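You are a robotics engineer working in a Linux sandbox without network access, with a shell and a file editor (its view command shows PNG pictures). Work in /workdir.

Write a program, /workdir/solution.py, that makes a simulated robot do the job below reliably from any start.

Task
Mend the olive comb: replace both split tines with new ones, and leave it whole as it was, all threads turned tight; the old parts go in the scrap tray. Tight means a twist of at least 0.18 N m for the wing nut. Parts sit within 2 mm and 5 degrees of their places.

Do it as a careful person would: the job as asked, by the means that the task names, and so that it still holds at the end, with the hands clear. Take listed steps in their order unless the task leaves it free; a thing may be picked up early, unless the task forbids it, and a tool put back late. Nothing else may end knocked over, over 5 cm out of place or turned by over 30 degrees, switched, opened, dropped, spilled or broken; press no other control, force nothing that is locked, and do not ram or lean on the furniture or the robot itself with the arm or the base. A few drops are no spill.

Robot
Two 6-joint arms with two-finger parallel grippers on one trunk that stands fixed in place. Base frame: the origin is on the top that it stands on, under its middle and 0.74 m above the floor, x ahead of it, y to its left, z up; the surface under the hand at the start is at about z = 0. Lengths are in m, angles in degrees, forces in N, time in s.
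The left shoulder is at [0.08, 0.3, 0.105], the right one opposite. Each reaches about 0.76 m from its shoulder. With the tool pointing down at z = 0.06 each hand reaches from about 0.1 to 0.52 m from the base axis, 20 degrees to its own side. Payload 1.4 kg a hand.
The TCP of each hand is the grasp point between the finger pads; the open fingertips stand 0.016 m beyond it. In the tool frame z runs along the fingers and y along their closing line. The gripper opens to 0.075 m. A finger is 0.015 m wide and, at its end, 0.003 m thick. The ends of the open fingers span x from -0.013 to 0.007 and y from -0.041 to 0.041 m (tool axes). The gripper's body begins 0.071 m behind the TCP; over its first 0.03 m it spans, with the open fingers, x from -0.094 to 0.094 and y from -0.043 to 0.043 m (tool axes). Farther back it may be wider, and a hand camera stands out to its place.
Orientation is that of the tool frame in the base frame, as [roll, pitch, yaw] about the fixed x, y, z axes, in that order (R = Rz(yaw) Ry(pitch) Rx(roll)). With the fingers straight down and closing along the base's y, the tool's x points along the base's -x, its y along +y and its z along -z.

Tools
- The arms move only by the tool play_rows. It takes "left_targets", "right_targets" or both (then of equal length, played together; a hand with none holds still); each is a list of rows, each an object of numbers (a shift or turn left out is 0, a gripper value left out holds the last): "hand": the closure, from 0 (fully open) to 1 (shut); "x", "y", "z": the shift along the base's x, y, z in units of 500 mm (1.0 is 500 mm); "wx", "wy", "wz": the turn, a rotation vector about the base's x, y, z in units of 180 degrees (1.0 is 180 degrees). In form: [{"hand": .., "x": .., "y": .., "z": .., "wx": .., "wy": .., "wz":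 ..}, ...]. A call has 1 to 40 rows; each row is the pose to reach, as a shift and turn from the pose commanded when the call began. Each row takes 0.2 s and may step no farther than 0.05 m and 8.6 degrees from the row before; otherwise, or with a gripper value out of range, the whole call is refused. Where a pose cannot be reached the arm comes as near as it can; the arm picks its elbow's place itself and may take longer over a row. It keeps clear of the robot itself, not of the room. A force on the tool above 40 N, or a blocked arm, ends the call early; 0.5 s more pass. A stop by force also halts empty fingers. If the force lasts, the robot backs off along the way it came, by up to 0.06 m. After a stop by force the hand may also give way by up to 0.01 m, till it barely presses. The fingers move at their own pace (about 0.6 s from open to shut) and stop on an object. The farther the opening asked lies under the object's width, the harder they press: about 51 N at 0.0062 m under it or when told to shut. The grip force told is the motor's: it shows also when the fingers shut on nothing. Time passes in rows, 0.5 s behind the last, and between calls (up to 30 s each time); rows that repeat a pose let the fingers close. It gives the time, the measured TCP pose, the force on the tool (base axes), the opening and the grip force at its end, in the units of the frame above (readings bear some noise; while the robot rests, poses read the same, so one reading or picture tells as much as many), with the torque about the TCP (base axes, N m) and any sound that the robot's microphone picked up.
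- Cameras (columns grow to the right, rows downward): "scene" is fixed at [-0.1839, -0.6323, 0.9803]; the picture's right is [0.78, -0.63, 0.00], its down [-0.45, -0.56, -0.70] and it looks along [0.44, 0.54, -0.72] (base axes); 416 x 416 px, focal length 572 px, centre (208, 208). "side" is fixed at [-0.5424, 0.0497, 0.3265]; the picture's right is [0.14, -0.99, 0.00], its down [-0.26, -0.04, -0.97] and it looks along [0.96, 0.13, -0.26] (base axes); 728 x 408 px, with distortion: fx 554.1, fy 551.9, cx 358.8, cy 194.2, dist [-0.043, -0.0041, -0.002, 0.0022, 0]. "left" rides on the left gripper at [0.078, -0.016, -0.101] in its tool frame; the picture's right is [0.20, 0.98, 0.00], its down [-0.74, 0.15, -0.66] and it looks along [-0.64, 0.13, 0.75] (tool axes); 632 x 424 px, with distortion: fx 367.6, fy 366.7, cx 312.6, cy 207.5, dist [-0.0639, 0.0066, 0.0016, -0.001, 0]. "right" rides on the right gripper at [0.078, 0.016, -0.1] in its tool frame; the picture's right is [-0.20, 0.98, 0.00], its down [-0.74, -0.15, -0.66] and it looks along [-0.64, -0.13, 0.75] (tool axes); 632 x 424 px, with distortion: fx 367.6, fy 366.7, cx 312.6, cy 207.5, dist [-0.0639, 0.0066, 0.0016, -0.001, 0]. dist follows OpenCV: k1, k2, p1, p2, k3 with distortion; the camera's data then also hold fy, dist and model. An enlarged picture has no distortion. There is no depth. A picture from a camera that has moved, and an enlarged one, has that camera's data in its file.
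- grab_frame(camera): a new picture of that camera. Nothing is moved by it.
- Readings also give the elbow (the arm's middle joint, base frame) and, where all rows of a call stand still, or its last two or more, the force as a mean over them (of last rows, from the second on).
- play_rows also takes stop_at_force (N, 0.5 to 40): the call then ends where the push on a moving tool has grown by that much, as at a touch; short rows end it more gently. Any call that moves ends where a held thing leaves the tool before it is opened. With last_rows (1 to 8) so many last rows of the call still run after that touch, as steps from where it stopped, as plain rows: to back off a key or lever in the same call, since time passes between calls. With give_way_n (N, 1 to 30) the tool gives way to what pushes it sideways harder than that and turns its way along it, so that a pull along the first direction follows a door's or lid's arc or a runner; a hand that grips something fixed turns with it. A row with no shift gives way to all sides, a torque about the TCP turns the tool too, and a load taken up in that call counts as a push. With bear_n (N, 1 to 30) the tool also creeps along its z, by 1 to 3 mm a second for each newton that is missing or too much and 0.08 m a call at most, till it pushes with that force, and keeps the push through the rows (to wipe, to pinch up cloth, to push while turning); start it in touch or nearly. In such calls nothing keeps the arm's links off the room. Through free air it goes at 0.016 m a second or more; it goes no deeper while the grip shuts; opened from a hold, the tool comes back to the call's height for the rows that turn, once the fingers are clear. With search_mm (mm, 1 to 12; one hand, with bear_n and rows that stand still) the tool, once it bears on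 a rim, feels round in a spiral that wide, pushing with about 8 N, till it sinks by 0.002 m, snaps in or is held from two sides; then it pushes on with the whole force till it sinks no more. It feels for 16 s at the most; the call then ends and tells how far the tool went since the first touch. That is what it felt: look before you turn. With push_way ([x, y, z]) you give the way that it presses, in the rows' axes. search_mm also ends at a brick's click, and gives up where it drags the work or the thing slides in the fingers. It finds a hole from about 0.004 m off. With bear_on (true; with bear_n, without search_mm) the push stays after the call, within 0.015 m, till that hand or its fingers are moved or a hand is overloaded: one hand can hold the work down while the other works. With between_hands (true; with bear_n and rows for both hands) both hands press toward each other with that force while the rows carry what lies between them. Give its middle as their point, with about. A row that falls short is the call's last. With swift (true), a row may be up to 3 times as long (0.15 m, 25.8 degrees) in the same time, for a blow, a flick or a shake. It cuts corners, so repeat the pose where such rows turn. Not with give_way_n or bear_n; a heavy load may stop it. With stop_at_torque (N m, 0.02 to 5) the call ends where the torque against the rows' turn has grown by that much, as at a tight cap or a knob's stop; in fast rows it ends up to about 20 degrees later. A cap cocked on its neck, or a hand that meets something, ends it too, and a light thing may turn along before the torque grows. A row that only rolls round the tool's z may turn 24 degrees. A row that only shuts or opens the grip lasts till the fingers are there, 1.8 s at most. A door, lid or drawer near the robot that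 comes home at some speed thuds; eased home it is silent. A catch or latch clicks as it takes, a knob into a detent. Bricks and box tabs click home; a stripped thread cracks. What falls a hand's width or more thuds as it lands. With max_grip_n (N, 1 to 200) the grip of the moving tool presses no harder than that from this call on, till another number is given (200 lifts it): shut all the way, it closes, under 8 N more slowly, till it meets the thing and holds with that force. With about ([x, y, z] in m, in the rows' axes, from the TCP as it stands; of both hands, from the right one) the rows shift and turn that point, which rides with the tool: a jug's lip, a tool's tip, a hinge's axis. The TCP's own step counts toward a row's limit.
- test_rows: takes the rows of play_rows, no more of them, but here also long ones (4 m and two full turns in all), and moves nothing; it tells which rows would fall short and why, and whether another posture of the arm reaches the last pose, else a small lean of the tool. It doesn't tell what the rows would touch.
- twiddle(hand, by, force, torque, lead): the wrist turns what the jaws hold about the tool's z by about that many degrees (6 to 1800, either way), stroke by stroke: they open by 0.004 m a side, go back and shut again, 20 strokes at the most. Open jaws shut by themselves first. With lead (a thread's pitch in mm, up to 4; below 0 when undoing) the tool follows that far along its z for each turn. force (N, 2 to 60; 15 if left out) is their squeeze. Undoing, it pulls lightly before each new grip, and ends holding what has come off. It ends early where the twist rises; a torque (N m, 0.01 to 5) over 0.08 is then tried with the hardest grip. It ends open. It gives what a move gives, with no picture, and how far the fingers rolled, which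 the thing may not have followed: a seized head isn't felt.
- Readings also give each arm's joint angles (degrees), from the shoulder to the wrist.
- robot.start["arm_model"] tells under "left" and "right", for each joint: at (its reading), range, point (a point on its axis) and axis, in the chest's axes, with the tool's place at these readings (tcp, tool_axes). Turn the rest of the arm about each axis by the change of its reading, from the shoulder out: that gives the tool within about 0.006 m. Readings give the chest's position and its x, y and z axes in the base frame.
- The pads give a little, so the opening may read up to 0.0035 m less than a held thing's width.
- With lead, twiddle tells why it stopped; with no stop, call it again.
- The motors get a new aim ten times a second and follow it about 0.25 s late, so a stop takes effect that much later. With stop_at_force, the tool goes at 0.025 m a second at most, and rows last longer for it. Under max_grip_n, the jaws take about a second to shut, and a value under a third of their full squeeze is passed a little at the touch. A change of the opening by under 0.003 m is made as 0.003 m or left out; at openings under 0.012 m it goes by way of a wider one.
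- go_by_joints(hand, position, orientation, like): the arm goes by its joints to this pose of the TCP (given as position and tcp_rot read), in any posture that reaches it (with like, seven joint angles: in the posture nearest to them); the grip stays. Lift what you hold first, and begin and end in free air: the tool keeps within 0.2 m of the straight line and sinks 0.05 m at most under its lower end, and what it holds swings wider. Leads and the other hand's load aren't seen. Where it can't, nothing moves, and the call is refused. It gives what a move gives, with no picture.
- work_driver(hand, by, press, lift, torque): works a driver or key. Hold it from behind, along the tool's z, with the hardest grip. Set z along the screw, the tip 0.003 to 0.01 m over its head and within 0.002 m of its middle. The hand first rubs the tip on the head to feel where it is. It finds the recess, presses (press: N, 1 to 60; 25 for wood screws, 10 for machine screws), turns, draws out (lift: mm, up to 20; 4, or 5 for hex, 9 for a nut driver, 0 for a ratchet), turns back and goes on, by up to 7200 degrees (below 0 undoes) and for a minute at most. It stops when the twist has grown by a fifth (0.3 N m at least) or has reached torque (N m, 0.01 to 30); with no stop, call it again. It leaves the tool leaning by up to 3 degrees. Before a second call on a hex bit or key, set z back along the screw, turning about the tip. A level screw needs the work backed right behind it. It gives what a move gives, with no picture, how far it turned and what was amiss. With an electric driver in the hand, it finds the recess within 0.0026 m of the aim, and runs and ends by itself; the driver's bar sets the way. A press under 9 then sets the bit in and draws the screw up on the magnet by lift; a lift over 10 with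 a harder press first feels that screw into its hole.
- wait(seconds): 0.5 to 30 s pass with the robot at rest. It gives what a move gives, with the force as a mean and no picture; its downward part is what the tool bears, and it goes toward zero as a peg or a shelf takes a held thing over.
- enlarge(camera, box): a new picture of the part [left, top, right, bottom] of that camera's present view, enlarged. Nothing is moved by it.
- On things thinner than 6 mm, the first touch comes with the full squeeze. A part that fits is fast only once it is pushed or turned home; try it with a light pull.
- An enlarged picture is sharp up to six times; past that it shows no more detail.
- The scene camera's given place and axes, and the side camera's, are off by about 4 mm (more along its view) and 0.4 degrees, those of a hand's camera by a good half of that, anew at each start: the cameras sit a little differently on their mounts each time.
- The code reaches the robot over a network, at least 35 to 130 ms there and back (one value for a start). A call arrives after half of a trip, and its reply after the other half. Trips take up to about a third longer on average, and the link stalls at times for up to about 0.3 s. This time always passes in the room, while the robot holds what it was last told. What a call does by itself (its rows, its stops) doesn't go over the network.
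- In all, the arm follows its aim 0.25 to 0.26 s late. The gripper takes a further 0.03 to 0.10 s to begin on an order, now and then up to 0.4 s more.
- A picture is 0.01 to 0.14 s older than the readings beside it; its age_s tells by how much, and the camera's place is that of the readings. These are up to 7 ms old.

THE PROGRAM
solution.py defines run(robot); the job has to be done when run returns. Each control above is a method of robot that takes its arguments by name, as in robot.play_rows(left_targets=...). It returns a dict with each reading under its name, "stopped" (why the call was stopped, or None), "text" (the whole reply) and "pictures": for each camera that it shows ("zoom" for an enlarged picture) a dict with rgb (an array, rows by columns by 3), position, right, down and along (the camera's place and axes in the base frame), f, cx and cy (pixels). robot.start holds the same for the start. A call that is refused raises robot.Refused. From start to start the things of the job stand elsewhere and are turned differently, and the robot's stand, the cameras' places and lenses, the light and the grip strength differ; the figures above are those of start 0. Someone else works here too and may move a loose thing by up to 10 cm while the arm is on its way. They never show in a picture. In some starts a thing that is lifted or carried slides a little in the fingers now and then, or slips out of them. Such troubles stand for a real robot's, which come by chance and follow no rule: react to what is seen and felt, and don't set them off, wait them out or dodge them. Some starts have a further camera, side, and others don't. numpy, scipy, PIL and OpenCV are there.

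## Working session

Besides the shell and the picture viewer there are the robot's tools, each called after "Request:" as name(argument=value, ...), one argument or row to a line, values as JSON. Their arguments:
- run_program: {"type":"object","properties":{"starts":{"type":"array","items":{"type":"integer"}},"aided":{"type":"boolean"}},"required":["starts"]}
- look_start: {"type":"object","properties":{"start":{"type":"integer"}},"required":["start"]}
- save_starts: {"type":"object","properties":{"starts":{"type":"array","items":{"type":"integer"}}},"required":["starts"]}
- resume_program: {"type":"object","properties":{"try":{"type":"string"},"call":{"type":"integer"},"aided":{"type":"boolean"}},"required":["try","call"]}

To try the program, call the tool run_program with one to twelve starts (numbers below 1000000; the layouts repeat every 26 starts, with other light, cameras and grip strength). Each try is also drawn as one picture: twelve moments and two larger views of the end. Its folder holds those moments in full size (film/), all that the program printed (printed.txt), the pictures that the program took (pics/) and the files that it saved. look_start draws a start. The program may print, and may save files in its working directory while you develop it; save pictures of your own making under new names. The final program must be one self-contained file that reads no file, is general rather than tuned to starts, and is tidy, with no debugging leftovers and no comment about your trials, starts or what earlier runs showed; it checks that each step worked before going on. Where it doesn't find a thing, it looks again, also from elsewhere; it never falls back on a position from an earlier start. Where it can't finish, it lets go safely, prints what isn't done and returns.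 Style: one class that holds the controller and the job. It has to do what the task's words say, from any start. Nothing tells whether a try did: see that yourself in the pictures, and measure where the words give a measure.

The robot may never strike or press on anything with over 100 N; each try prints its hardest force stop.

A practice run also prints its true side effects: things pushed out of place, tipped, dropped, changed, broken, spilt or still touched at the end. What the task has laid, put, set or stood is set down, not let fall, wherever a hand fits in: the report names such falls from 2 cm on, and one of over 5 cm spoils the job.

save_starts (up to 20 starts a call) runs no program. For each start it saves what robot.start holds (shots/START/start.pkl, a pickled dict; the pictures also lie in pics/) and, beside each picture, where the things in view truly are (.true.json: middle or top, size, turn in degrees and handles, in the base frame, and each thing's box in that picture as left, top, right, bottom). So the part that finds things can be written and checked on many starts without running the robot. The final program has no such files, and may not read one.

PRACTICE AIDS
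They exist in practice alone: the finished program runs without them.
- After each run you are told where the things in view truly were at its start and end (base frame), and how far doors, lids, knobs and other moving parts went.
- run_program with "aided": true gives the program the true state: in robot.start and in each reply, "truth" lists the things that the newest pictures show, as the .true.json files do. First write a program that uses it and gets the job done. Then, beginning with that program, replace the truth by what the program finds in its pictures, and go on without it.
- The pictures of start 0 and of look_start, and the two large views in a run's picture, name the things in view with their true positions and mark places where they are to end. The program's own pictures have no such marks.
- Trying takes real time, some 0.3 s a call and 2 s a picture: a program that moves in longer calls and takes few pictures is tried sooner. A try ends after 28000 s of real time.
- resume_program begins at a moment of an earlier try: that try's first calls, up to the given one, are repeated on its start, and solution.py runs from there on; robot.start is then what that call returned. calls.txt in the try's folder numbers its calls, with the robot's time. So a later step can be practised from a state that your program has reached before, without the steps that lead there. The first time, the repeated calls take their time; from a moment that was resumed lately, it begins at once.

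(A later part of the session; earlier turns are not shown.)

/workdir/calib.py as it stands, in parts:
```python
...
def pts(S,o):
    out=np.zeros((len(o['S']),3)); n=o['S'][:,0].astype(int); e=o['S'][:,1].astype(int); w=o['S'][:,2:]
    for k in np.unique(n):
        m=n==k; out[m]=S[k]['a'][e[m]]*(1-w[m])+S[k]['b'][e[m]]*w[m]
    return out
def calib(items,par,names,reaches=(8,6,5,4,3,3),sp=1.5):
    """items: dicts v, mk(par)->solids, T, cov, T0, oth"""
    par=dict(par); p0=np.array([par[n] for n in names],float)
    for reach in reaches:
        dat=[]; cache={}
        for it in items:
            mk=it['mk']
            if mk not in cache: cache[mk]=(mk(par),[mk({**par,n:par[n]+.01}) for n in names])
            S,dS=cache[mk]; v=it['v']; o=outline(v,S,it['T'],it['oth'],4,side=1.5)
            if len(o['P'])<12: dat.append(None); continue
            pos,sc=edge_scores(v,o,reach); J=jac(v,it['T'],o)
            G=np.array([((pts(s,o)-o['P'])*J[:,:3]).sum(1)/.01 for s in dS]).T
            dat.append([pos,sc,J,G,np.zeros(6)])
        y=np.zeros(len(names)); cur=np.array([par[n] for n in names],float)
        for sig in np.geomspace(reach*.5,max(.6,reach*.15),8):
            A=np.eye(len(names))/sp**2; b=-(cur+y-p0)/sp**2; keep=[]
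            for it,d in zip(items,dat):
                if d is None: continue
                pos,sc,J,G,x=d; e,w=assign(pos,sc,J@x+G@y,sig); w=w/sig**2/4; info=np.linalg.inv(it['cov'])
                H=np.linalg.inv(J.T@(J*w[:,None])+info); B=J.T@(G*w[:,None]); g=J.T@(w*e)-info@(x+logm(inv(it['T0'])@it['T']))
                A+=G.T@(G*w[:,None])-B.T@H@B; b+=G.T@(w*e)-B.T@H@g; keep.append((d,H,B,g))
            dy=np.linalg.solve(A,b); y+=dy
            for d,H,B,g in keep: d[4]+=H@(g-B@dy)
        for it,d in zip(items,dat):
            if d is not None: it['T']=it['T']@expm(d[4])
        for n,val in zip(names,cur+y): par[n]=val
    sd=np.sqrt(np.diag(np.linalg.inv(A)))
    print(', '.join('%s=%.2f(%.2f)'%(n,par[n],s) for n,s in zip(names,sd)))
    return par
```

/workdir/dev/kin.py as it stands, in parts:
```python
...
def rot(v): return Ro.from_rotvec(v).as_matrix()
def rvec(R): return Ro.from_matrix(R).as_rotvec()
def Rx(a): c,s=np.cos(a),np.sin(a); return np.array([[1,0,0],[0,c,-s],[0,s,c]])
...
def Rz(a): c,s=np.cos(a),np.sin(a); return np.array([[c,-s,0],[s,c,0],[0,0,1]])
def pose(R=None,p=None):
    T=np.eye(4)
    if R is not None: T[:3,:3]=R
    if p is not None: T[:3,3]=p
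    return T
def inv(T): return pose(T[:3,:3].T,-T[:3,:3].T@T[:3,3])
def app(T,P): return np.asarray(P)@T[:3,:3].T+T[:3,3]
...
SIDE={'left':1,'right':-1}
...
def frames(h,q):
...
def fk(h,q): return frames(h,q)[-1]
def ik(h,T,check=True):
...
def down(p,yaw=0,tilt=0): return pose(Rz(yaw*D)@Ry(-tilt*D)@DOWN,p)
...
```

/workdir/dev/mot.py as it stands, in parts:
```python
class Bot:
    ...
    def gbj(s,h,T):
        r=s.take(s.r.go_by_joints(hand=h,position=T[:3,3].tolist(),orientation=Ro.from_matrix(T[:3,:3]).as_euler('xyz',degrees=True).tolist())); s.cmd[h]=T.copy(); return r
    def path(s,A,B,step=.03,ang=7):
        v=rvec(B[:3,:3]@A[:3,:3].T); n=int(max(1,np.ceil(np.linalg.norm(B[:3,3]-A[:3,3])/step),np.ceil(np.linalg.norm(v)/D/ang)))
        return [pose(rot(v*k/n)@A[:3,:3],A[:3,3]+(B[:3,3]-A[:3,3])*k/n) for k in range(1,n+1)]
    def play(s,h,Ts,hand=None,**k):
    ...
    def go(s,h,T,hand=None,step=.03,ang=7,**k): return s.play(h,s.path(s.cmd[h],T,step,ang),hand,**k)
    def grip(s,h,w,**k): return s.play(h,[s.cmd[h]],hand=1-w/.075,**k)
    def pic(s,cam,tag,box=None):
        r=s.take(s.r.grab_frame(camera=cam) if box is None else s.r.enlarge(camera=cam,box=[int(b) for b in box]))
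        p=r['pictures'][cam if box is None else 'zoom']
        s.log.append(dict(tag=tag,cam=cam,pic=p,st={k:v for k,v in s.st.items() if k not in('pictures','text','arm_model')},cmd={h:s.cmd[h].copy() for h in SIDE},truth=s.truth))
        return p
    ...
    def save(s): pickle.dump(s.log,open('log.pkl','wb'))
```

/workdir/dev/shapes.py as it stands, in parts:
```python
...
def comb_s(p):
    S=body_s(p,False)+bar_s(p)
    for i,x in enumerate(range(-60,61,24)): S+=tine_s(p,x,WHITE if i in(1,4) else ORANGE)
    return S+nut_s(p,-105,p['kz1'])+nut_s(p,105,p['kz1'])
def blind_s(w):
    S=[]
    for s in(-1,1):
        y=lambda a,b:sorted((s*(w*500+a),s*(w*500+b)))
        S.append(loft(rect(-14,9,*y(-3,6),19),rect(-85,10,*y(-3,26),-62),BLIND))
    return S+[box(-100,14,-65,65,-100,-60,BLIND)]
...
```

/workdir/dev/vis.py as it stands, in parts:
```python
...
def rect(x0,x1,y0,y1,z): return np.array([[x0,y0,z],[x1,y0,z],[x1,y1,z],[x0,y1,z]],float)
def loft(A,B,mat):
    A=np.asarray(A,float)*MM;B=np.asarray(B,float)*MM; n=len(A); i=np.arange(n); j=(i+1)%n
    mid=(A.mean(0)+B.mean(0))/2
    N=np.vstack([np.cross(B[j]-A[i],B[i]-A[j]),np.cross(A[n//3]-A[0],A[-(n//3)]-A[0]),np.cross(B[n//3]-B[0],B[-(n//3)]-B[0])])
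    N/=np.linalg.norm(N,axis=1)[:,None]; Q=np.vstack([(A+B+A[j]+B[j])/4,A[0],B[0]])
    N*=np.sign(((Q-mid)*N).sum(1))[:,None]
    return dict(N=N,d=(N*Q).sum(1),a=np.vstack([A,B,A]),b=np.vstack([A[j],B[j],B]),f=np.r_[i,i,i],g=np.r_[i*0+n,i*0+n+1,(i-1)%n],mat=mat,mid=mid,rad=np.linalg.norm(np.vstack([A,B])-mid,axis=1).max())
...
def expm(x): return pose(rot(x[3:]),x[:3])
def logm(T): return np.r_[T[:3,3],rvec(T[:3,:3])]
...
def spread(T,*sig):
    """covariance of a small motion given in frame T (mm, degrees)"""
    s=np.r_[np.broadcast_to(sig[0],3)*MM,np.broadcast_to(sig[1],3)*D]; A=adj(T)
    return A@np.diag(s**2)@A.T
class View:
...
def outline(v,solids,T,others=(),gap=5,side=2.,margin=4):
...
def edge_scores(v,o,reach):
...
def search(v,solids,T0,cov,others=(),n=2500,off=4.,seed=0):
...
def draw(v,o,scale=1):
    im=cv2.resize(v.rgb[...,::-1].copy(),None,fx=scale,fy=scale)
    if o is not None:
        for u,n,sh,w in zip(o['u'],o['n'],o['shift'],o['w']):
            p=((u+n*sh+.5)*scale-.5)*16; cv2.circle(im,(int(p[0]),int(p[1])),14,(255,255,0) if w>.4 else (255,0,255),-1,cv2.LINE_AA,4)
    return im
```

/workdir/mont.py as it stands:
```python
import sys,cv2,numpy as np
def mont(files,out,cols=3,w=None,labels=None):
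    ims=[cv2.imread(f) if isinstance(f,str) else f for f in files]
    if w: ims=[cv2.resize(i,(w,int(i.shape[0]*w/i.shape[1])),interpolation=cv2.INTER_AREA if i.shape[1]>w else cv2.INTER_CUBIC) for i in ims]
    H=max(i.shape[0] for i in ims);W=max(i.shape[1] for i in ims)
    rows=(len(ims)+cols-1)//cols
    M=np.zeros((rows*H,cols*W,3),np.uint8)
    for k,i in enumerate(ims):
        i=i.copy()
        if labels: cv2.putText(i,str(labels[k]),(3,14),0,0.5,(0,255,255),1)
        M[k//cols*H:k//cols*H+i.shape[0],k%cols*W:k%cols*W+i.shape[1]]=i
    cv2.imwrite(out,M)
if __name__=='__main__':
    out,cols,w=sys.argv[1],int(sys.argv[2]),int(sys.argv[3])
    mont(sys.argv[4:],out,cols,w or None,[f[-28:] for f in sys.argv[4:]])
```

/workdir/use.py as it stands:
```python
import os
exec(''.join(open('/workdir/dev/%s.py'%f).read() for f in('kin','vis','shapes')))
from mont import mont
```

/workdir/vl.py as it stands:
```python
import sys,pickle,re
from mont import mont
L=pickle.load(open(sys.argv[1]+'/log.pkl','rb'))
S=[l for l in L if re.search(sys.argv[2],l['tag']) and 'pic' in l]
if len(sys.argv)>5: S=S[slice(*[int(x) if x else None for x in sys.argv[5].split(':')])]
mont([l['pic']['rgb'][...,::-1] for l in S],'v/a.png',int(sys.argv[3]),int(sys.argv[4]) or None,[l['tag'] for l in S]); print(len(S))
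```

```bash
cd /workdir; python3 - <<'E'
import re
s=open('calib.py').read()
a=s.index("        for it in items:\n            mk=it['mk']"); b=s.index("        y=np.zeros(len(names))")
s=s[:a]+'''        for it in items:
            rows=[]
            for v,mk,oth in it.get('views') or [(it['v'],it['mk'],it['oth'])]:
                if mk not in cache: cache[mk]=(mk(par),[mk({**par,n:par[n]+.01}) for n in names])
                S,dS=cache[mk]; o=outline(v,S,it['T'],oth,4,side=1.5)
                if 'sil' in it: k=(o['A']!=o['B']); o={a:b[k] for a,b in o.items()}
                if len(o['P'])<12: continue
                pos,sc=edge_scores(v,o,reach); J=jac(v,it['T'],o)
                G=np.array([((pts(s,o)-o['P'])*J[:,:3]).sum(1)/.01 for s in dS]).T
                rows.append((pos,sc,J,G))
            dat.append([np.vstack(c) for c in zip(*rows)]+[np.zeros(6)] if rows else None)
'''+s[b:]
open('calib.py','w').write(s)
E
cat >> dev/shapes.py <<'E'
MOUNT={'left':pose(rot(np.array([-34.33,-27.97,74.72])*D),[.0789,-.0163,-.1011]),'right':pose(rot(np.array([-29.50,-36.25,96.81])*D),[.0779,.0161,-.1015])}
FP=dict(z0=16,a0=-2,b0=5,i0=0,o0=2,z1=8,a1=-7,b1=6,i1=0,o1=3.2,z2=-9,a2=-15,b2=6.5,i2=0,o2=6,z3=-25,a3=-27,b3=6.5,i3=.7,o3=13,z4=-45,a4=-50,b4=6.5,i4=1.5,o4=21)
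def fingers_s(p,w,mat=FINGER):
    S=[]
    for s in(-1,1):
        R=[rect(p['a%d'%k],p['b%d'%k],s*(w*500+p['i%d'%k]),s*(w*500+p['o%d'%k]),p['z%d'%k]) for k in range(5)]
        S+=[loft(a,b,mat) for a,b in zip(R,R[1:])]
    return S
E
cat > t.py <<'E'
from calib import *
import glob,functools
items=[]
@functools.cache
def mk(w): return lambda p:fingers_s(p,w)
for f in sorted(glob.glob('runs/006*/log.pkl')):
    L=pickle.load(open(f,'rb'))
    for h in SIDE:
        T0=inv(MOUNT[h])
        items.append(dict(views=[(View(l['pic']),mk(max(0,l['st'][h+'_gripper_width'])),[]) for l in L if l['cam']==h],T=T0.copy(),T0=T0,cov=spread(MOUNT[h],2.3,.25),sil=1,h=h,f=f))
FP2=calib(items,FP,['o0'],reaches=(40,25,15))
names=[k for k in FP if k not in('z0','z3','z4')]
FP2=calib(items,FP2,names,reaches=(15,10,8),sp=3)
FP2=calib(items,FP2,names,reaches=(6,4,3,3),sp=2)
pickle.dump(FP2,open('fp.pkl','wb'))
for h in SIDE:
    E=np.array([np.r_[(inv(it['T'])[:3,3]-MOUNT[h][:3,3])*1000,rvec(inv(it['T'])[:3,:3]@MOUNT[h][:3,:3].T)/D] for it in items if it['h']==h]); print(E.round(2)[:5],E.mean(0),E.std(0))
ims=[]
for it,k in((items[0],0),(items[3],2),(items[4],3)):
    v,m,_=it['views'][k];T,c,q,o=fit(v,m(FP2),it['T'],np.eye(6)*1e-12,reaches=(3,)); ims.append(draw(v,o))
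mont(ims,'v/a.png',3)
E
python3 t.py
```

```text
o0=2.73(0.06)
a0=-4.06(0.52), b0=6.52(0.44), i0=-0.11(0.02), o0=2.53(0.05), z1=11.91(0.10), a1=-8.40(0.45), b1=7.44(0.44), i1=-0.25(0.02), o1=2.92(0.03), z2=-8.78(0.08), a2=-26.29(0.44), b2=7.54(0.43), i2=0.38(0.01), o2=6.11(0.03), a3=-39.41(0.48), b3=8.78(0.43), i3=1.28(0.02), o3=11.15(0.04), a4=-50.00(3.00), b4=9.01(0.43), i4=2.32(0.02), o4=19.78(0.03)
a0=-4.30(0.41), b0=5.85(0.39), i0=0.15(0.01), o0=2.80(0.03), z1=11.62(0.06), a1=-8.50(0.39), b1=6.21(0.39), i1=-0.12(0.01), o1=3.58(0.02), z2=-8.98(0.05), a2=-26.95(0.39), b2=5.77(0.39), i2=0.59(0.01), o2=7.38(0.02), a3=-40.35(0.40), b3=7.71(0.39), i3=1.60(0.01), o3=11.59(0.02), a4=-50.04(2.00), b4=8.18(0.39), i4=2.86(0.01), o4=19.78(0.02)
[[-1.21 -1.    3.16 -0.12 -0.3   0.31]
 [-0.54 -0.05  5.2   0.19 -0.12 -0.01]
 [-0.5   1.14  3.73 -0.13 -0.22 -0.11]
 [ 1.85  2.57  0.22 -0.25 -0.39 -0.42]
 [ 1.67  0.93  1.22 -0.26  0.08  0.02]] [-0.8374  0.235   2.3943  0.0031 -0.1772 -0.0439] [2.1714 1.2302 2.0038 0.2043 0.1679 0.172 ]
[[-1.06  1.32  2.17  0.07 -0.11  0.13]
 [ 2.95  0.13 -0.76 -0.21 -0.06 -0.03]
 [ 2.18 -0.44  1.06  0.02  0.04  0.32]
 [ 0.57 -1.55  2.32 -0.27 -0.14 -0.07]
 [ 5.28  0.72 -2.76  0.03  0.01  0.08]] [ 1.6673  0.1168  0.1076 -0.0307 -0.0941  0.1016] [2.1295 0.9564 2.1599 0.1705 0.1626 0.1634]
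```

View /workdir/v/a.png

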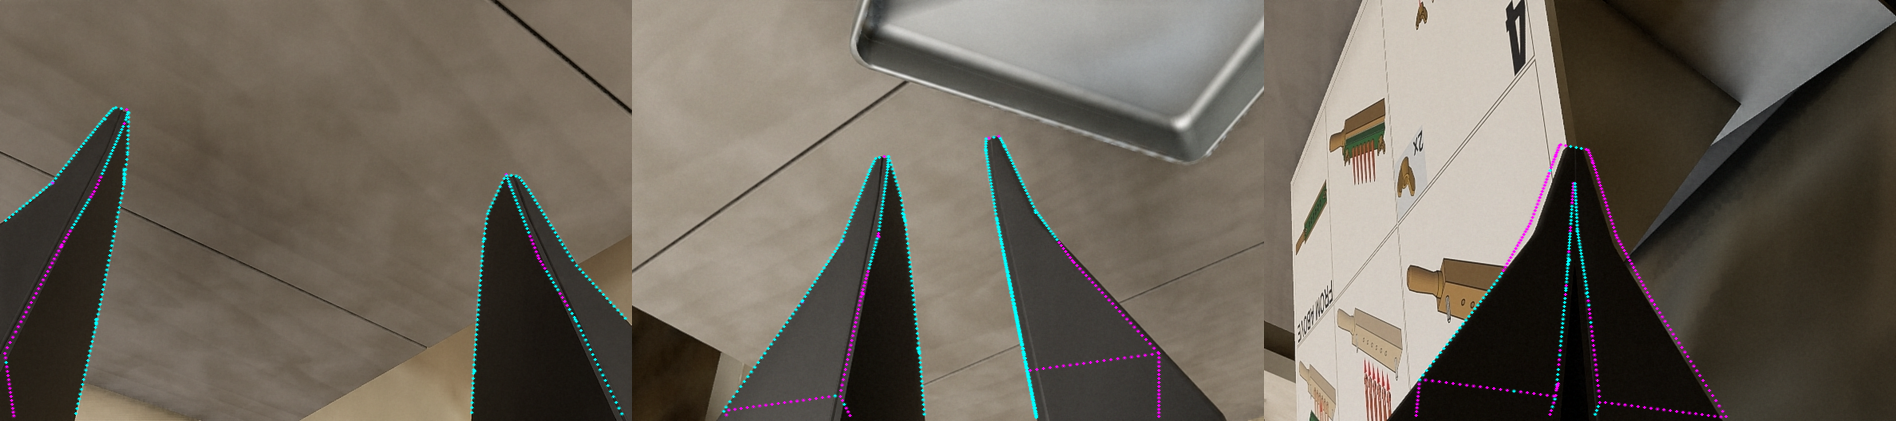

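```bash
cd /workdir; sed -i "s/for l in L if l\['cam'\]==h\],T=T0/for l in L if l['cam']==h and l['tag']!='f0'],T=T0/; s/not in('z0','z3','z4')/not in('z0','z4','a4')/; s/(items\[4\],3)/(items[5],1)/; s/reaches=(6,4,3,3),sp=2)/reaches=(8,6,6,5,4,3,3),sp=3)/" t.py; python3 t.py
```

```text
o0=3.14(0.06)
a0=-2.97(0.52), b0=6.89(0.42), i0=0.12(0.03), o0=2.82(0.05), z1=12.45(0.12), a1=-6.62(0.43), b1=7.12(0.41), i1=-0.13(0.02), o1=3.56(0.03), z2=-4.79(0.10), a2=-22.22(0.42), b2=6.98(0.41), i2=0.35(0.01), o2=6.46(0.03), z3=-15.79(0.10), a3=-32.30(0.43), b3=7.48(0.41), i3=1.09(0.01), o3=9.09(0.04), b4=7.57(0.41), i4=2.78(0.03), o4=21.43(0.05)
a0=-0.24(0.39), b0=9.93(0.34), i0=0.03(0.01), o0=2.62(0.04), z1=14.41(0.06), a1=-2.44(0.34), b1=9.83(0.33), i1=-0.09(0.01), o1=3.24(0.02), z2=-2.64(0.06), a2=-17.94(0.33), b2=9.84(0.33), i2=0.25(0.01), o2=6.16(0.02), z3=-12.63(0.05), a3=-27.06(0.35), b3=10.17(0.33), i3=0.89(0.01), o3=8.00(0.02), b4=10.08(0.33), i4=2.82(0.01), o4=21.65(0.03)
[[ 2.16 -0.88  3.29 -0.11 -0.07  0.37]
 [ 2.87  0.08  5.41  0.19  0.09  0.05]
 [ 2.74  1.46  3.94 -0.04  0.06 -0.01]
 [ 5.19  3.12  0.36 -0.16 -0.14 -0.22]
 [ 4.72  1.71  1.03 -0.04  0.52  0.23]] [2.4881 0.3972 2.5367 0.0167 0.0846 0.0376] [2.228  1.2861 1.9636 0.1216 0.1932 0.1468]
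[[ 2.37  1.21  2.33  0.05  0.09  0.09]
 [ 6.44 -0.04 -0.55 -0.23  0.1  -0.11]
 [ 5.6  -0.48  1.24  0.05  0.23  0.27]
 [ 3.91 -1.86  2.47 -0.34  0.11 -0.18]
 [ 8.65  0.57 -2.59  0.    0.23  0.02]] [ 5.0382 -0.0743  0.252  -0.0573  0.1345  0.0207] [2.1475 1.0357 2.1884 0.1601 0.1299 0.1618]
```

View /workdir/v/a.png

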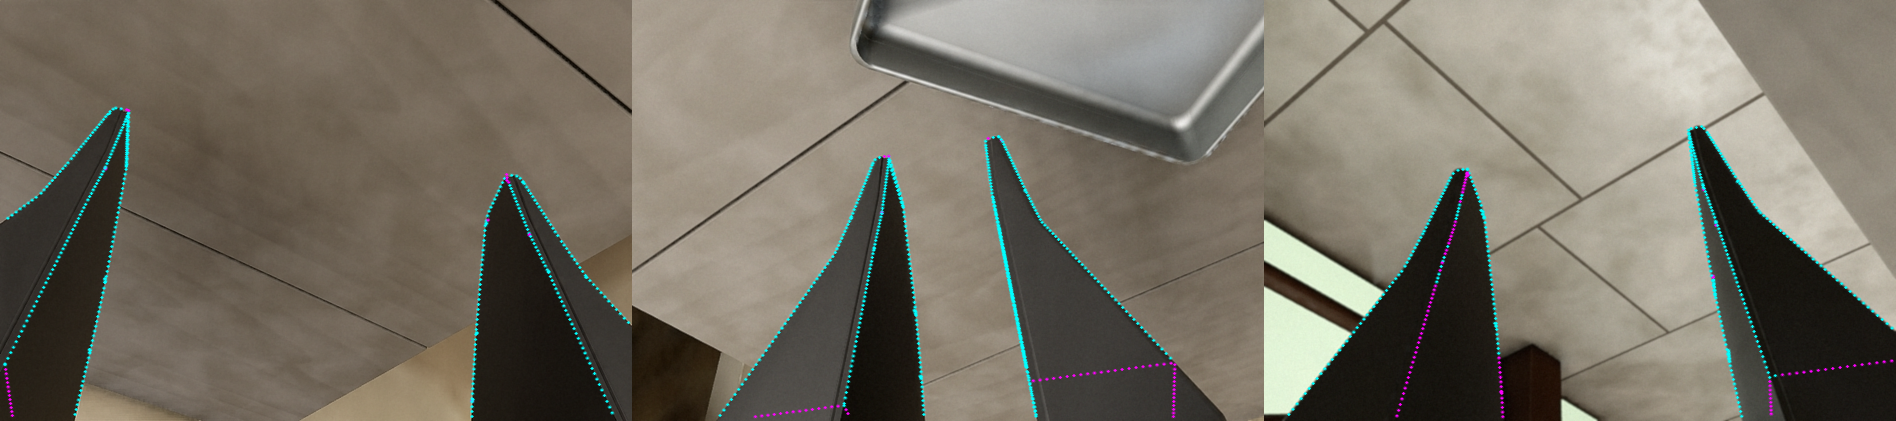

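```bash
cd /workdir
cat >> dev/shapes.py <<'E'
FP=dict(z0=15.3,a0=-3.4,b0=6.7,i0=0.03,o0=2.62,z1=13.7,a1=-5.6,b1=6.6,i1=-.09,o1=3.24,z2=-3.3,a2=-21.1,b2=6.6,i2=.25,o2=6.16,z3=-13.3,a3=-30.3,b3=7,i3=.89,o3=8,z4=-45.7,a4=-53.2,b4=6.9,i4=2.82,o4=21.65)
E
cat > dev/e4.py <<'E'
def run(robot):
    b=Bot(robot); h='left'; rng=np.random.default_rng(1)
    b.gbj(h,down([.36,.30,.15],0,10))
    for w in (.075,.045,.02):
        b.grip(h,w); b.play(h,[b.cmd[h]]); b.pic(h,'f%d'%(w*1000),[150,80,480,300])
    b.grip(h,.075)
    c=np.array([.284,.251,0]); n=0
    while n<45:
        yaw=rng.uniform(-120,100); tilt=rng.uniform(-10,35)
        T=pose(Rx(rng.normal()*8*D))@down([0,0,0],yaw,tilt); C=T@MOUNT[h]
        d=rot(rng.normal(size=3)*5*D)@C[:3,:3]@[0,-.2,1]; d/=np.linalg.norm(d)
        z=rng.uniform(.145,.18); rng_=(z+C[2,3]-.05)/-d[2]
        T[:3,3]=c+[0,rng.uniform(-.06,.06),.05]-d*rng_-C[:3,3]
        if rng_>.4 or T[0,3]>.36 or any(ik(h,X) is None or ik(h,X)[3]>85*D for X in b.path(b.cmd[h],T)): continue
        b.go(h,T); b.pic(h,'comb%d'%n); n+=1
        if n%3==0:
            for k in range(2):
                T=T.copy(); T[:3,3]+=rng.normal(size=3)*.004; b.go(h,T); b.pic(h,'comb%d_%d'%(n,k))
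    b.save()
E
cat dev/kin.py dev/vis.py dev/shapes.py dev/mot.py dev/e4.py > solution.py
```

```text
(no output)
```

Request:
run_program(
  starts=[50,76],
)

```text
start 50: the program ran to its end; ended at 121 s after 161 calls; force stops 0; side effects: none; picture: runs/007_start50/film.png
truly, at the start (base frame, m): olive comb middle [0.272, 0.194, 0.026], turned -101.0 degrees; tine middle [0.295, 0.31, 0.058], turned -101.0 degrees; tine middle [0.594, 0.417, 0.054], turned -135.0 degrees; tine middle [0.286, 0.263, 0.058], turned -101.0 degrees; tine middle [0.281, 0.239, 0.058], turned -101.0 degrees; tine middle [0.559, 0.382, 0.054], turned -135.0 degrees; tine middle [0.272, 0.192, 0.058], turned -101.0 degrees; keeper bar middle [0.284, 0.251, 0.036], turned -101.0 degrees; wing nut middle [0.304, 0.354, 0.053], turned -101.0 degrees; wing nut middle [0.263, 0.148, 0.053], turned -101.0 degrees; split tine middle [0.291, 0.286, 0.058], turned -101.0 degrees; split tine middle [0.277, 0.216, 0.058], turned -101.0 degrees; scrap tray top [0.203, -0.137, 0.004], turned -136.0 degrees; scrap tray middle [0.203, -0.137, 0.014], turned -136.0 degrees; leaflet middle [0.587, 0.087, 0.133], turned -122.0 degrees
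truly, at the end (base frame, m): olive comb middle [0.272, 0.194, 0.026], turned -101.0 degrees; tine middle [0.295, 0.31, 0.058], turned -101.0 degrees; tine middle [0.594, 0.417, 0.054], turned -135.0 degrees; tine middle [0.286, 0.263, 0.058], turned -101.0 degrees; tine middle [0.281, 0.239, 0.058], turned -101.0 degrees; tine middle [0.559, 0.382, 0.054], turned -135.0 degrees; tine middle [0.272, 0.192, 0.058], turned -101.0 degrees; keeper bar middle [0.284, 0.251, 0.036], turned -101.0 degrees; wing nut middle [0.304, 0.354, 0.053], turned -101.0 degrees; wing nut middle [0.263, 0.148, 0.053], turned -101.0 degrees; split tine middle [0.291, 0.286, 0.058], turned -101.0 degrees; split tine middle [0.277, 0.216, 0.058], turned -101.0 degrees; scrap tray top [0.203, -0.137, 0.004], turned -136.0 degrees; scrap tray middle [0.203, -0.137, 0.014], turned -136.0 degrees; leaflet middle [0.587, 0.087, 0.133], turned -122.0 degrees
 arm can: row 1 (row 1: the arm would meet the robot's body; short by 0.004 m and 0.0 degrees)"]
   ! None ["left hand out of reach, approached as far as the arm can: row 1 (row 1: the arm would meet the robot's body; short by 0.004 m and 0.0 degrees)"]
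   ! None ["left hand out of reach, approached as far as the arm can: row 1 (row 1: the arm would meet the robot's body; short by 0.002 m and 6.0 degrees)"]
   ! None ["left hand out of reach, approached as far as the arm can: row 1 (row 1: the arm would meet the robot's body; short by 0.009 m and 6.0 degrees)"]
   ! None ["left hand out of reach, approached as far as the arm can: row 1 (row 1: the arm would meet the robot's body; short by 0.014 m and 5.0 degrees)"]
   ! None ['left hand out of reach, approached as far as the arm can: row 3 (row 3: joint 2, 4 at its end (1 is at the shoulder); short by 0.008 m and 5.0 degrees)']
   ! None ["left hand out of reach, approached as far as the arm can: row 3 (row 3: the arm would meet the robot's body; short by 0.007 m and 6.0 degrees)"]
   ! None ["left hand out of reach, approached as far as the arm can: row 1 (row 1: the arm would meet the robot's body; short by 0.009 m and 0.0 degrees)"]
   ! None ['left hand out of reach, approached as far as the arm can: row 2 (row 2: joint 4 at its end (1 is at the shoulder); short by 0.003 m and 2.0 degrees)']
   ! None ['left hand out of reach, approached as far as the arm can: row 1 (row 1: joint 4 at its end (1 is at the shoulder); short by 0.008 m and 6.0 degrees)']
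   ! None ["left hand out of reach, approached as far as the arm can: row 2 (row 2: the arm would meet the robot's body; short by 0.012 m and 5.0 degrees)"]
   ! None ["left hand out of reach, approached as far as the arm can: row 1 (row 1: the arm would meet the robot's body; short by 0.005 m and 0.0 degrees)"]
   ! None ['left hand out of reach, approached as far as the arm can: row 2 (row 2: joint 2, 4 at its end (1 is at the shoulder); short by 0.005 m and 5.0 degrees)']
   ! None ['left hand out of reach, approached as far as the arm can: row 3 (row 3: joint 2, 4 at its end (1 is at the shoulder); short by 0.003 m and 5.0 degrees)']
   ! None ['left hand out of reach, approached as far as the arm can: row 1 (row 1: joint 2, 4 at its end (1 is at the shoulder); short by 0.005 m and 0.0 degrees)']
   ! None ["left hand out of reach, approached as far as the arm can: row 1 (row 1: the arm would meet the robot's body; short by 0.006 m and 0.0 degrees)"]

start 76: the program ran to its end; ended at 128 s after 161 calls; force stops 0; side effects: none; picture: runs/007_start76/film.png
truly, at the start (base frame, m): olive comb middle [0.272, 0.194, 0.026], turned -101.0 degrees; tine middle [0.295, 0.31, 0.058], turned -101.0 degrees; tine middle [0.594, 0.417, 0.054], turned -135.0 degrees; tine middle [0.286, 0.263, 0.058], turned -101.0 degrees; tine middle [0.281, 0.239, 0.058], turned -101.0 degrees; tine middle [0.559, 0.382, 0.054], turned -135.0 degrees; tine middle [0.272, 0.192, 0.058], turned -101.0 degrees; keeper bar middle [0.284, 0.251, 0.036], turned -101.0 degrees; wing nut middle [0.304, 0.354, 0.053], turned -101.0 degrees; wing nut middle [0.263, 0.148, 0.053], turned -101.0 degrees; split tine middle [0.291, 0.286, 0.058], turned -101.0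 degrees; split tine middle [0.277, 0.216, 0.058], turned -101.0 degrees; scrap tray top [0.203, -0.137, 0.004], turned -136.0 degrees; scrap tray middle [0.203, -0.137, 0.014], turned -136.0 degrees; leaflet middle [0.587, 0.087, 0.133], turned -122.0 degrees
truly, at the end (base frame, m): olive comb middle [0.272, 0.194, 0.026], turned -101.0 degrees; tine middle [0.295, 0.31, 0.058], turned -101.0 degrees; tine middle [0.594, 0.417, 0.054], turned -135.0 degrees; tine middle [0.286, 0.263, 0.058], turned -101.0 degrees; tine middle [0.281, 0.239, 0.058], turned -101.0 degrees; tine middle [0.559, 0.382, 0.054], turned -135.0 degrees; tine middle [0.272, 0.192, 0.058], turned -101.0 degrees; keeper bar middle [0.284, 0.251, 0.036], turned -101.0 degrees; wing nut middle [0.304, 0.354, 0.053], turned -101.0 degrees; wing nut middle [0.263, 0.148, 0.053], turned -101.0 degrees; split tine middle [0.291, 0.286, 0.058], turned -101.0 degrees; split tine middle [0.277, 0.216, 0.058], turned -101.0 degrees; scrap tray top [0.203, -0.137, 0.004], turned -136.0 degrees; scrap tray middle [0.203, -0.137, 0.014], turned -136.0 degrees; leaflet middle [0.587, 0.087, 0.133], turned -122.0 degrees
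 arm can: row 2 (row 2: joint 4 at its end (1 is at the shoulder); short by 0.006 m and 3.0 degrees)']
   ! None ["left hand out of reach, approached as far as the arm can: row 1 (row 1: the arm would meet the robot's body; short by 0.007 m and 0.0 degrees)"]
   ! None ["left hand out of reach, approached as far as the arm can: row 1 (row 1: the arm would meet the robot's body; short by 0.017 m and 6.0 degrees)"]
   ! None ['left hand out of reach, approached as far as the arm can: row 1 (row 1: joint 4 at its end (1 is at the shoulder); short by 0.006 m and 2.0 degrees)']
   ! None ["left hand out of reach, approached as far as the arm can: row 2 (row 2: the arm would meet the robot's body; short by 0.009 m and 8.0 degrees)"]
   ! None ['left hand out of reach, approached as far as the arm can: row 2 (row 2: joint 4 at its end (1 is at the shoulder); short by 0.003 m and 2.0 degrees)']
   ! None ['left hand out of reach, approached as far as the arm can: row 4 (row 4: joint 4 at its end (1 is at the shoulder); short by 0.005 m and 7.0 degrees)']
   ! None ["left hand out of reach, approached as far as the arm can: row 7 (row 7: the arm would meet the robot's body; short by 0.003 m and 4.0 degrees)"]
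   ! None ["left hand out of reach, approached as far as the arm can: row 1 (row 1: the arm would meet the robot's body; short by 0.001 m and 3.0 degrees)"]
   ! None ["left hand out of reach, approached as far as the arm can: row 4 (row 4: the arm would meet the robot's body; short by 0.012 m and 4.0 degrees)"]
   ! None ['left hand out of reach, approached as far as the arm can: row 1 (row 1: joint 4 at its end (1 is at the shoulder); short by 0.007 m and 5.0 degrees)']
   ! None ["left hand out of reach, approached as far as the arm can: row 1 (row 1: the arm would meet the robot's body; short by 0.007 m and 6.0 degrees)"]
   ! None ["left hand out of reach, approached as far as the arm can: row 1 (row 1: the arm would meet the robot's body; short by 0.011 m and 0.0 degrees)"]
   ! None ['left hand out of reach, approached as far as the arm can: row 1 (row 1: joint 4 at its end (1 is at the shoulder); short by 0.009 m and 7.0 degrees)']
   ! None ['left hand out of reach, approached as far as the arm can: row 9 (row 9: joint 4 at its end (1 is at the shoulder); short by 0.007 m and 6.0 degrees)']
   ! None ['left hand out of reach, approached as far as the arm can: row 4 (row 4: joint 4 at its end (1 is at the shoulder); short by 0.007 m and 7.0 degrees)']
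```

```bash
cd /workdir; cat > meas.py <<'E'
from calib import *
out={}
for s in (50,76):
    L=pickle.load(open(f'runs/007_start{s}/log.pkl','rb')); h='left'
    T0=inv(MOUNT[h]); T=T0; cov=spread(MOUNT[h],2.3,.2)
    it=dict(views=[(View(l['pic']),(lambda w:lambda p:fingers_s(p,w))(l['st'][h+'_gripper_width']),[]) for l in L[:3]],T=T0.copy(),T0=T0,cov=cov,sil=1)
    calib([it],FP,['a4'],reaches=(40,25,15,8,5,3),sp=.01); mount=inv(it['T']); print(logm(mount@inv(MOUNT[h])), mount[:3,3]-MOUNT[h][:3,3])
    W=pose(Rz(-101*D),[.2837,.251,0]); S=comb_s(PAR); R=[]
    for l in L[3:]:
        v=View(l['pic']); Tt=v.C@inv(MOUNT[h]); T0=inv(Tt@mount)@W
        cov=spread(inv(W)@Tt,6,3); oth=[(blind_s(.075),inv(mount))]
        T=search(v,S,T0,cov,oth); T,c,q,o=fit(v,S,T0,cov,oth,T=T)
        if q>.6 and len(o['P'])>250: R.append(dict(q=ik(h,Tt,False),T=T,c=c,st=l['st'],tag=l['tag']))
        else: print(l['tag'],round(q,2),o and len(o['P']),end='; ')
    out[s]=(mount,R); print(len(R))
pickle.dump(out,open('meas.pkl','wb'))
E
python3 meas.py
cat > t.py <<'E'
from use import *
from scipy.optimize import least_squares
out=pickle.load(open('meas.pkl','rb')); h='left'
def grav(q):
    F=frames(h,q); ax=[F[0][:3,2],F[1][:3,1],F[2][:3,1],F[3][:3,1],F[4][:3,2],F[5][:3,0]]
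    m=[(1,1.47,[0,0,.13]),(2,.98,[.12,0,.054]),(3,.47,[.06,0,.05]),(4,.4,[.03,0,0]),(5,.6,[.08,0,0])]
    return np.array([sum(np.cross(app(F[k],c)-F[j][:3,3],[0,0,-9.81*ms])@ax[j] for k,ms,c in m if k>=j) for j in range(6)])
for s,(mount,R) in out.items():
    G=np.array([grav(r['q']) for r in R]); Q=np.array([r['q'] for r in R]); dq=np.sign(np.diff(Q,axis=0,prepend=Q[:1]))
    print(s,'grav',G.mean(0).round(2),G.std(0).round(2))
    for mode in ('off','off+mount','off+mount+comp','off+mount+comp+back','off+mount+comp+back+gain','off+mount+comp+base'):
        def res(x):
            W=pose(Rz(-101*D+x[2]*D),[.2837+x[0]*MM,.251+x[1]*MM,0]); E=[]
            M=mount@expm(x[9:15]*np.r_[[MM]*3,[D]*3]) if 'mount' in mode else mount
            for r,g,d in zip(R,G,dq):
                q=r['q']+x[3:9]*D+('comp' in mode)*x[15:21]*g*D+('back' in mode)*x[21:27]*d*D+('gain' in mode)*x[27:33]*r['q']*D
                B=expm(x[33:39]*np.r_[[MM]*3,[D]*3]) if 'base' in mode else np.eye(4)
                P=B@fk(h,q)@M@inv(mount); Tt=W@inv(r['T'])@inv(mount)
                E.append(np.r_[(Tt[:3,3]-P[:3,3])/MM,rvec(Tt[:3,:3]@P[:3,:3].T)/D*3])
            return np.r_[np.ravel(E),x[:3]/.3,x[3:]/3]
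        x=least_squares(res,np.zeros(39),loss='soft_l1').x; E=res(x)[:6*len(R)].reshape(-1,6)*[1,1,1,1/3,1/3,1/3]
        print(mode,'rms',E.std(0).round(2),'mad',(np.median(np.abs(E),0)*1.48).round(2)); print('    ',*[n+str(x[a:a+6].round(2)) for n,a in(('off',3),('mount',9),('comp',15),('back',21),('gain',27),('base',33)) if n in mode])
E
python3 t.py
```

```text
a4=-53.20(0.01)
[ 0.0025  0.0003 -0.0023 -0.0011 -0.0007  0.0015] [ 0.0026  0.0003 -0.0022]
comb35 0.66 238; comb36_1 0.66 237; comb36 0.63 231; comb37 0.21 195; comb38 0.66 106; comb39_0 0.65 106; comb39_1 0.52 124; comb39 0.31 211; comb40 0.34 207; comb41 0.47 163; comb42_0 0.48 155; comb42_1 0.48 156; comb42 0.19 193; comb43 0.7 121; comb44 0.7 112; comb45_0 0.68 101; comb45_1 0.69 106; 58
a4=-53.20(0.01)
[-0.0011  0.0024 -0.0018 -0.0033  0.0002 -0.0003] [-0.0011  0.0021 -0.0018]
comb36 0.21 598; comb37 0.23 599; comb38 0.22 598; comb39_0 0.22 597; comb39_1 0.19 579; comb39 0.19 580; 69
50 grav [ 0.    0.99  5.07  0.51  0.11 -0.  ] [0.   2.17 0.22 0.33 0.17 0.  ]
off rms [0.97 1.4  0.96 0.33 0.35 0.5 ] mad [0.65 0.77 0.39 0.25 0.34 0.19]
     off[ 0.23  0.17  0.13  1.04  0.2  -1.3 ]
off+mount rms [0.92 1.18 0.91 0.25 0.32 0.47] mad [0.68 0.71 0.38 0.15 0.32 0.2 ]
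     off[ 0.44 -0.1   0.39  0.88  0.07 -1.31] mount[-0.65  1.76  0.81  0.31  0.14  0.01]
off+mount+comp rms [0.68 1.   0.7  0.14 0.22 0.48] mad [0.5  0.82 0.41 0.11 0.18 0.22]
     off[ 0.35 -0.54 -1.35  0.61  0.11 -1.31] mount[-0.63  2.48  0.61  0.26  0.13 -0.09] comp[-0.    0.09  0.4   0.55  0.32  0.  ]
off+mount+comp+back rms [0.64 0.92 0.71 0.14 0.22 0.5 ] mad [0.54 0.51 0.38 0.1  0.2  0.2 ]
     off[ 0.35 -0.47 -1.4   0.64  0.11 -1.3 ] mount[-0.62  2.19  0.7   0.27  0.12 -0.09] comp[ 0.    0.09  0.39  0.53  0.29 -0.  ] back[-0.14 -0.04 -0.02 -0.   -0.03 -0.06]
off+mount+comp+back+gain rms [0.58 0.74 0.46 0.12 0.21 0.42] mad [0.76 0.6  0.38 0.1  0.2  0.13]
     off[ 0.47  1.43 -2.07  4.86  0.07 -1.3 ] mount[-0.62  0.93  2.13  0.27  0.18 -0.07] comp[ 0.   -0.22  0.05 -0.22 -1.04 -0.  ] back[-0.16 -0.04 -0.02  0.01 -0.03 -0.06] gain[ 0.2   2.3   0.89 -2.52 -0.69 -0.  ]
off+mount+comp+base rms [0.75 0.97 0.58 0.13 0.24 0.48] mad [0.6  0.73 0.37 0.09 0.16 0.19]
     off[ 1.22 -0.73 -0.53  0.31  0.15 -1.4 ] mount[-0.68  2.34  0.52  0.22  0.12 -0.03] comp[-0.    0.13  0.32  0.73  0.51 -0.  ] base[ 0.46  0.37  1.98 -0.09 -0.02 -0.87]
76 grav [ 0.    1.13  5.1   0.49  0.06 -0.  ] [0.   1.96 0.14 0.29 0.21 0.  ]
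off rms [0.87 1.02 0.65 0.22 0.29 0.19] mad [0.97 0.7  0.52 0.25 0.38 0.2 ]
     off[ 0.27 -0.08  0.24  1.21  0.24 -1.15]
off+mount rms [0.87 0.77 0.53 0.17 0.24 0.2 ] mad [0.87 0.6  0.4  0.2  0.24 0.2 ]
     off[ 0.45 -0.2   0.29  1.16  0.15 -1.3 ] mount[-0.7   1.03  1.2   0.22  0.17  0.14]
off+mount+comp rms [0.52 0.64 0.51 0.11 0.23 0.18] mad [0.52 0.61 0.35 0.09 0.2  0.2 ]
     off[ 0.39 -0.57 -0.58  1.07  0.15 -1.38] mount[-0.75  1.14  1.26  0.09  0.15  0.12] comp[0.   0.12 0.19 0.5  0.7  0.  ]
off+mount+comp+back rms [0.51 0.58 0.51 0.12 0.23 0.15] mad [0.52 0.38 0.35 0.08 0.19 0.14]
     off[ 0.39 -0.53 -0.65  1.11  0.15 -1.4 ] mount[-0.75  0.9   1.33  0.09  0.14  0.13] comp[-0.    0.12  0.19  0.48  0.69 -0.  ] back[-0.12 -0.01 -0.   -0.01 -0.01 -0.05]
off+mount+comp+back+gain rms [0.5  0.6  0.46 0.11 0.22 0.14] mad [0.45 0.39 0.26 0.1  0.19 0.15]
     off[ 0.44  0.98 -1.76  1.49  0.15 -1.34] mount[-0.73  0.9   1.56  0.16  0.13  0.12] comp[ 0.   -0.17  0.24  0.41 -0.11 -0.  ] back[-0.12 -0.03 -0.01 -0.01 -0.01 -0.03] gain[ 0.01  2.15  0.39 -0.26 -0.33 -0.08]
off+mount+comp+base rms [0.49 0.62 0.54 0.11 0.24 0.18] mad [0.51 0.54 0.3  0.09 0.17 0.2 ]
     off[ 1.44 -0.57 -0.85  1.27  0.13 -1.42] mount[-0.76  1.34  1.03  0.09  0.14  0.12] comp[0.   0.13 0.23 0.43 0.85 0.  ] base[ 0.63  0.84 -0.91  0.   -0.09 -1.02]
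```

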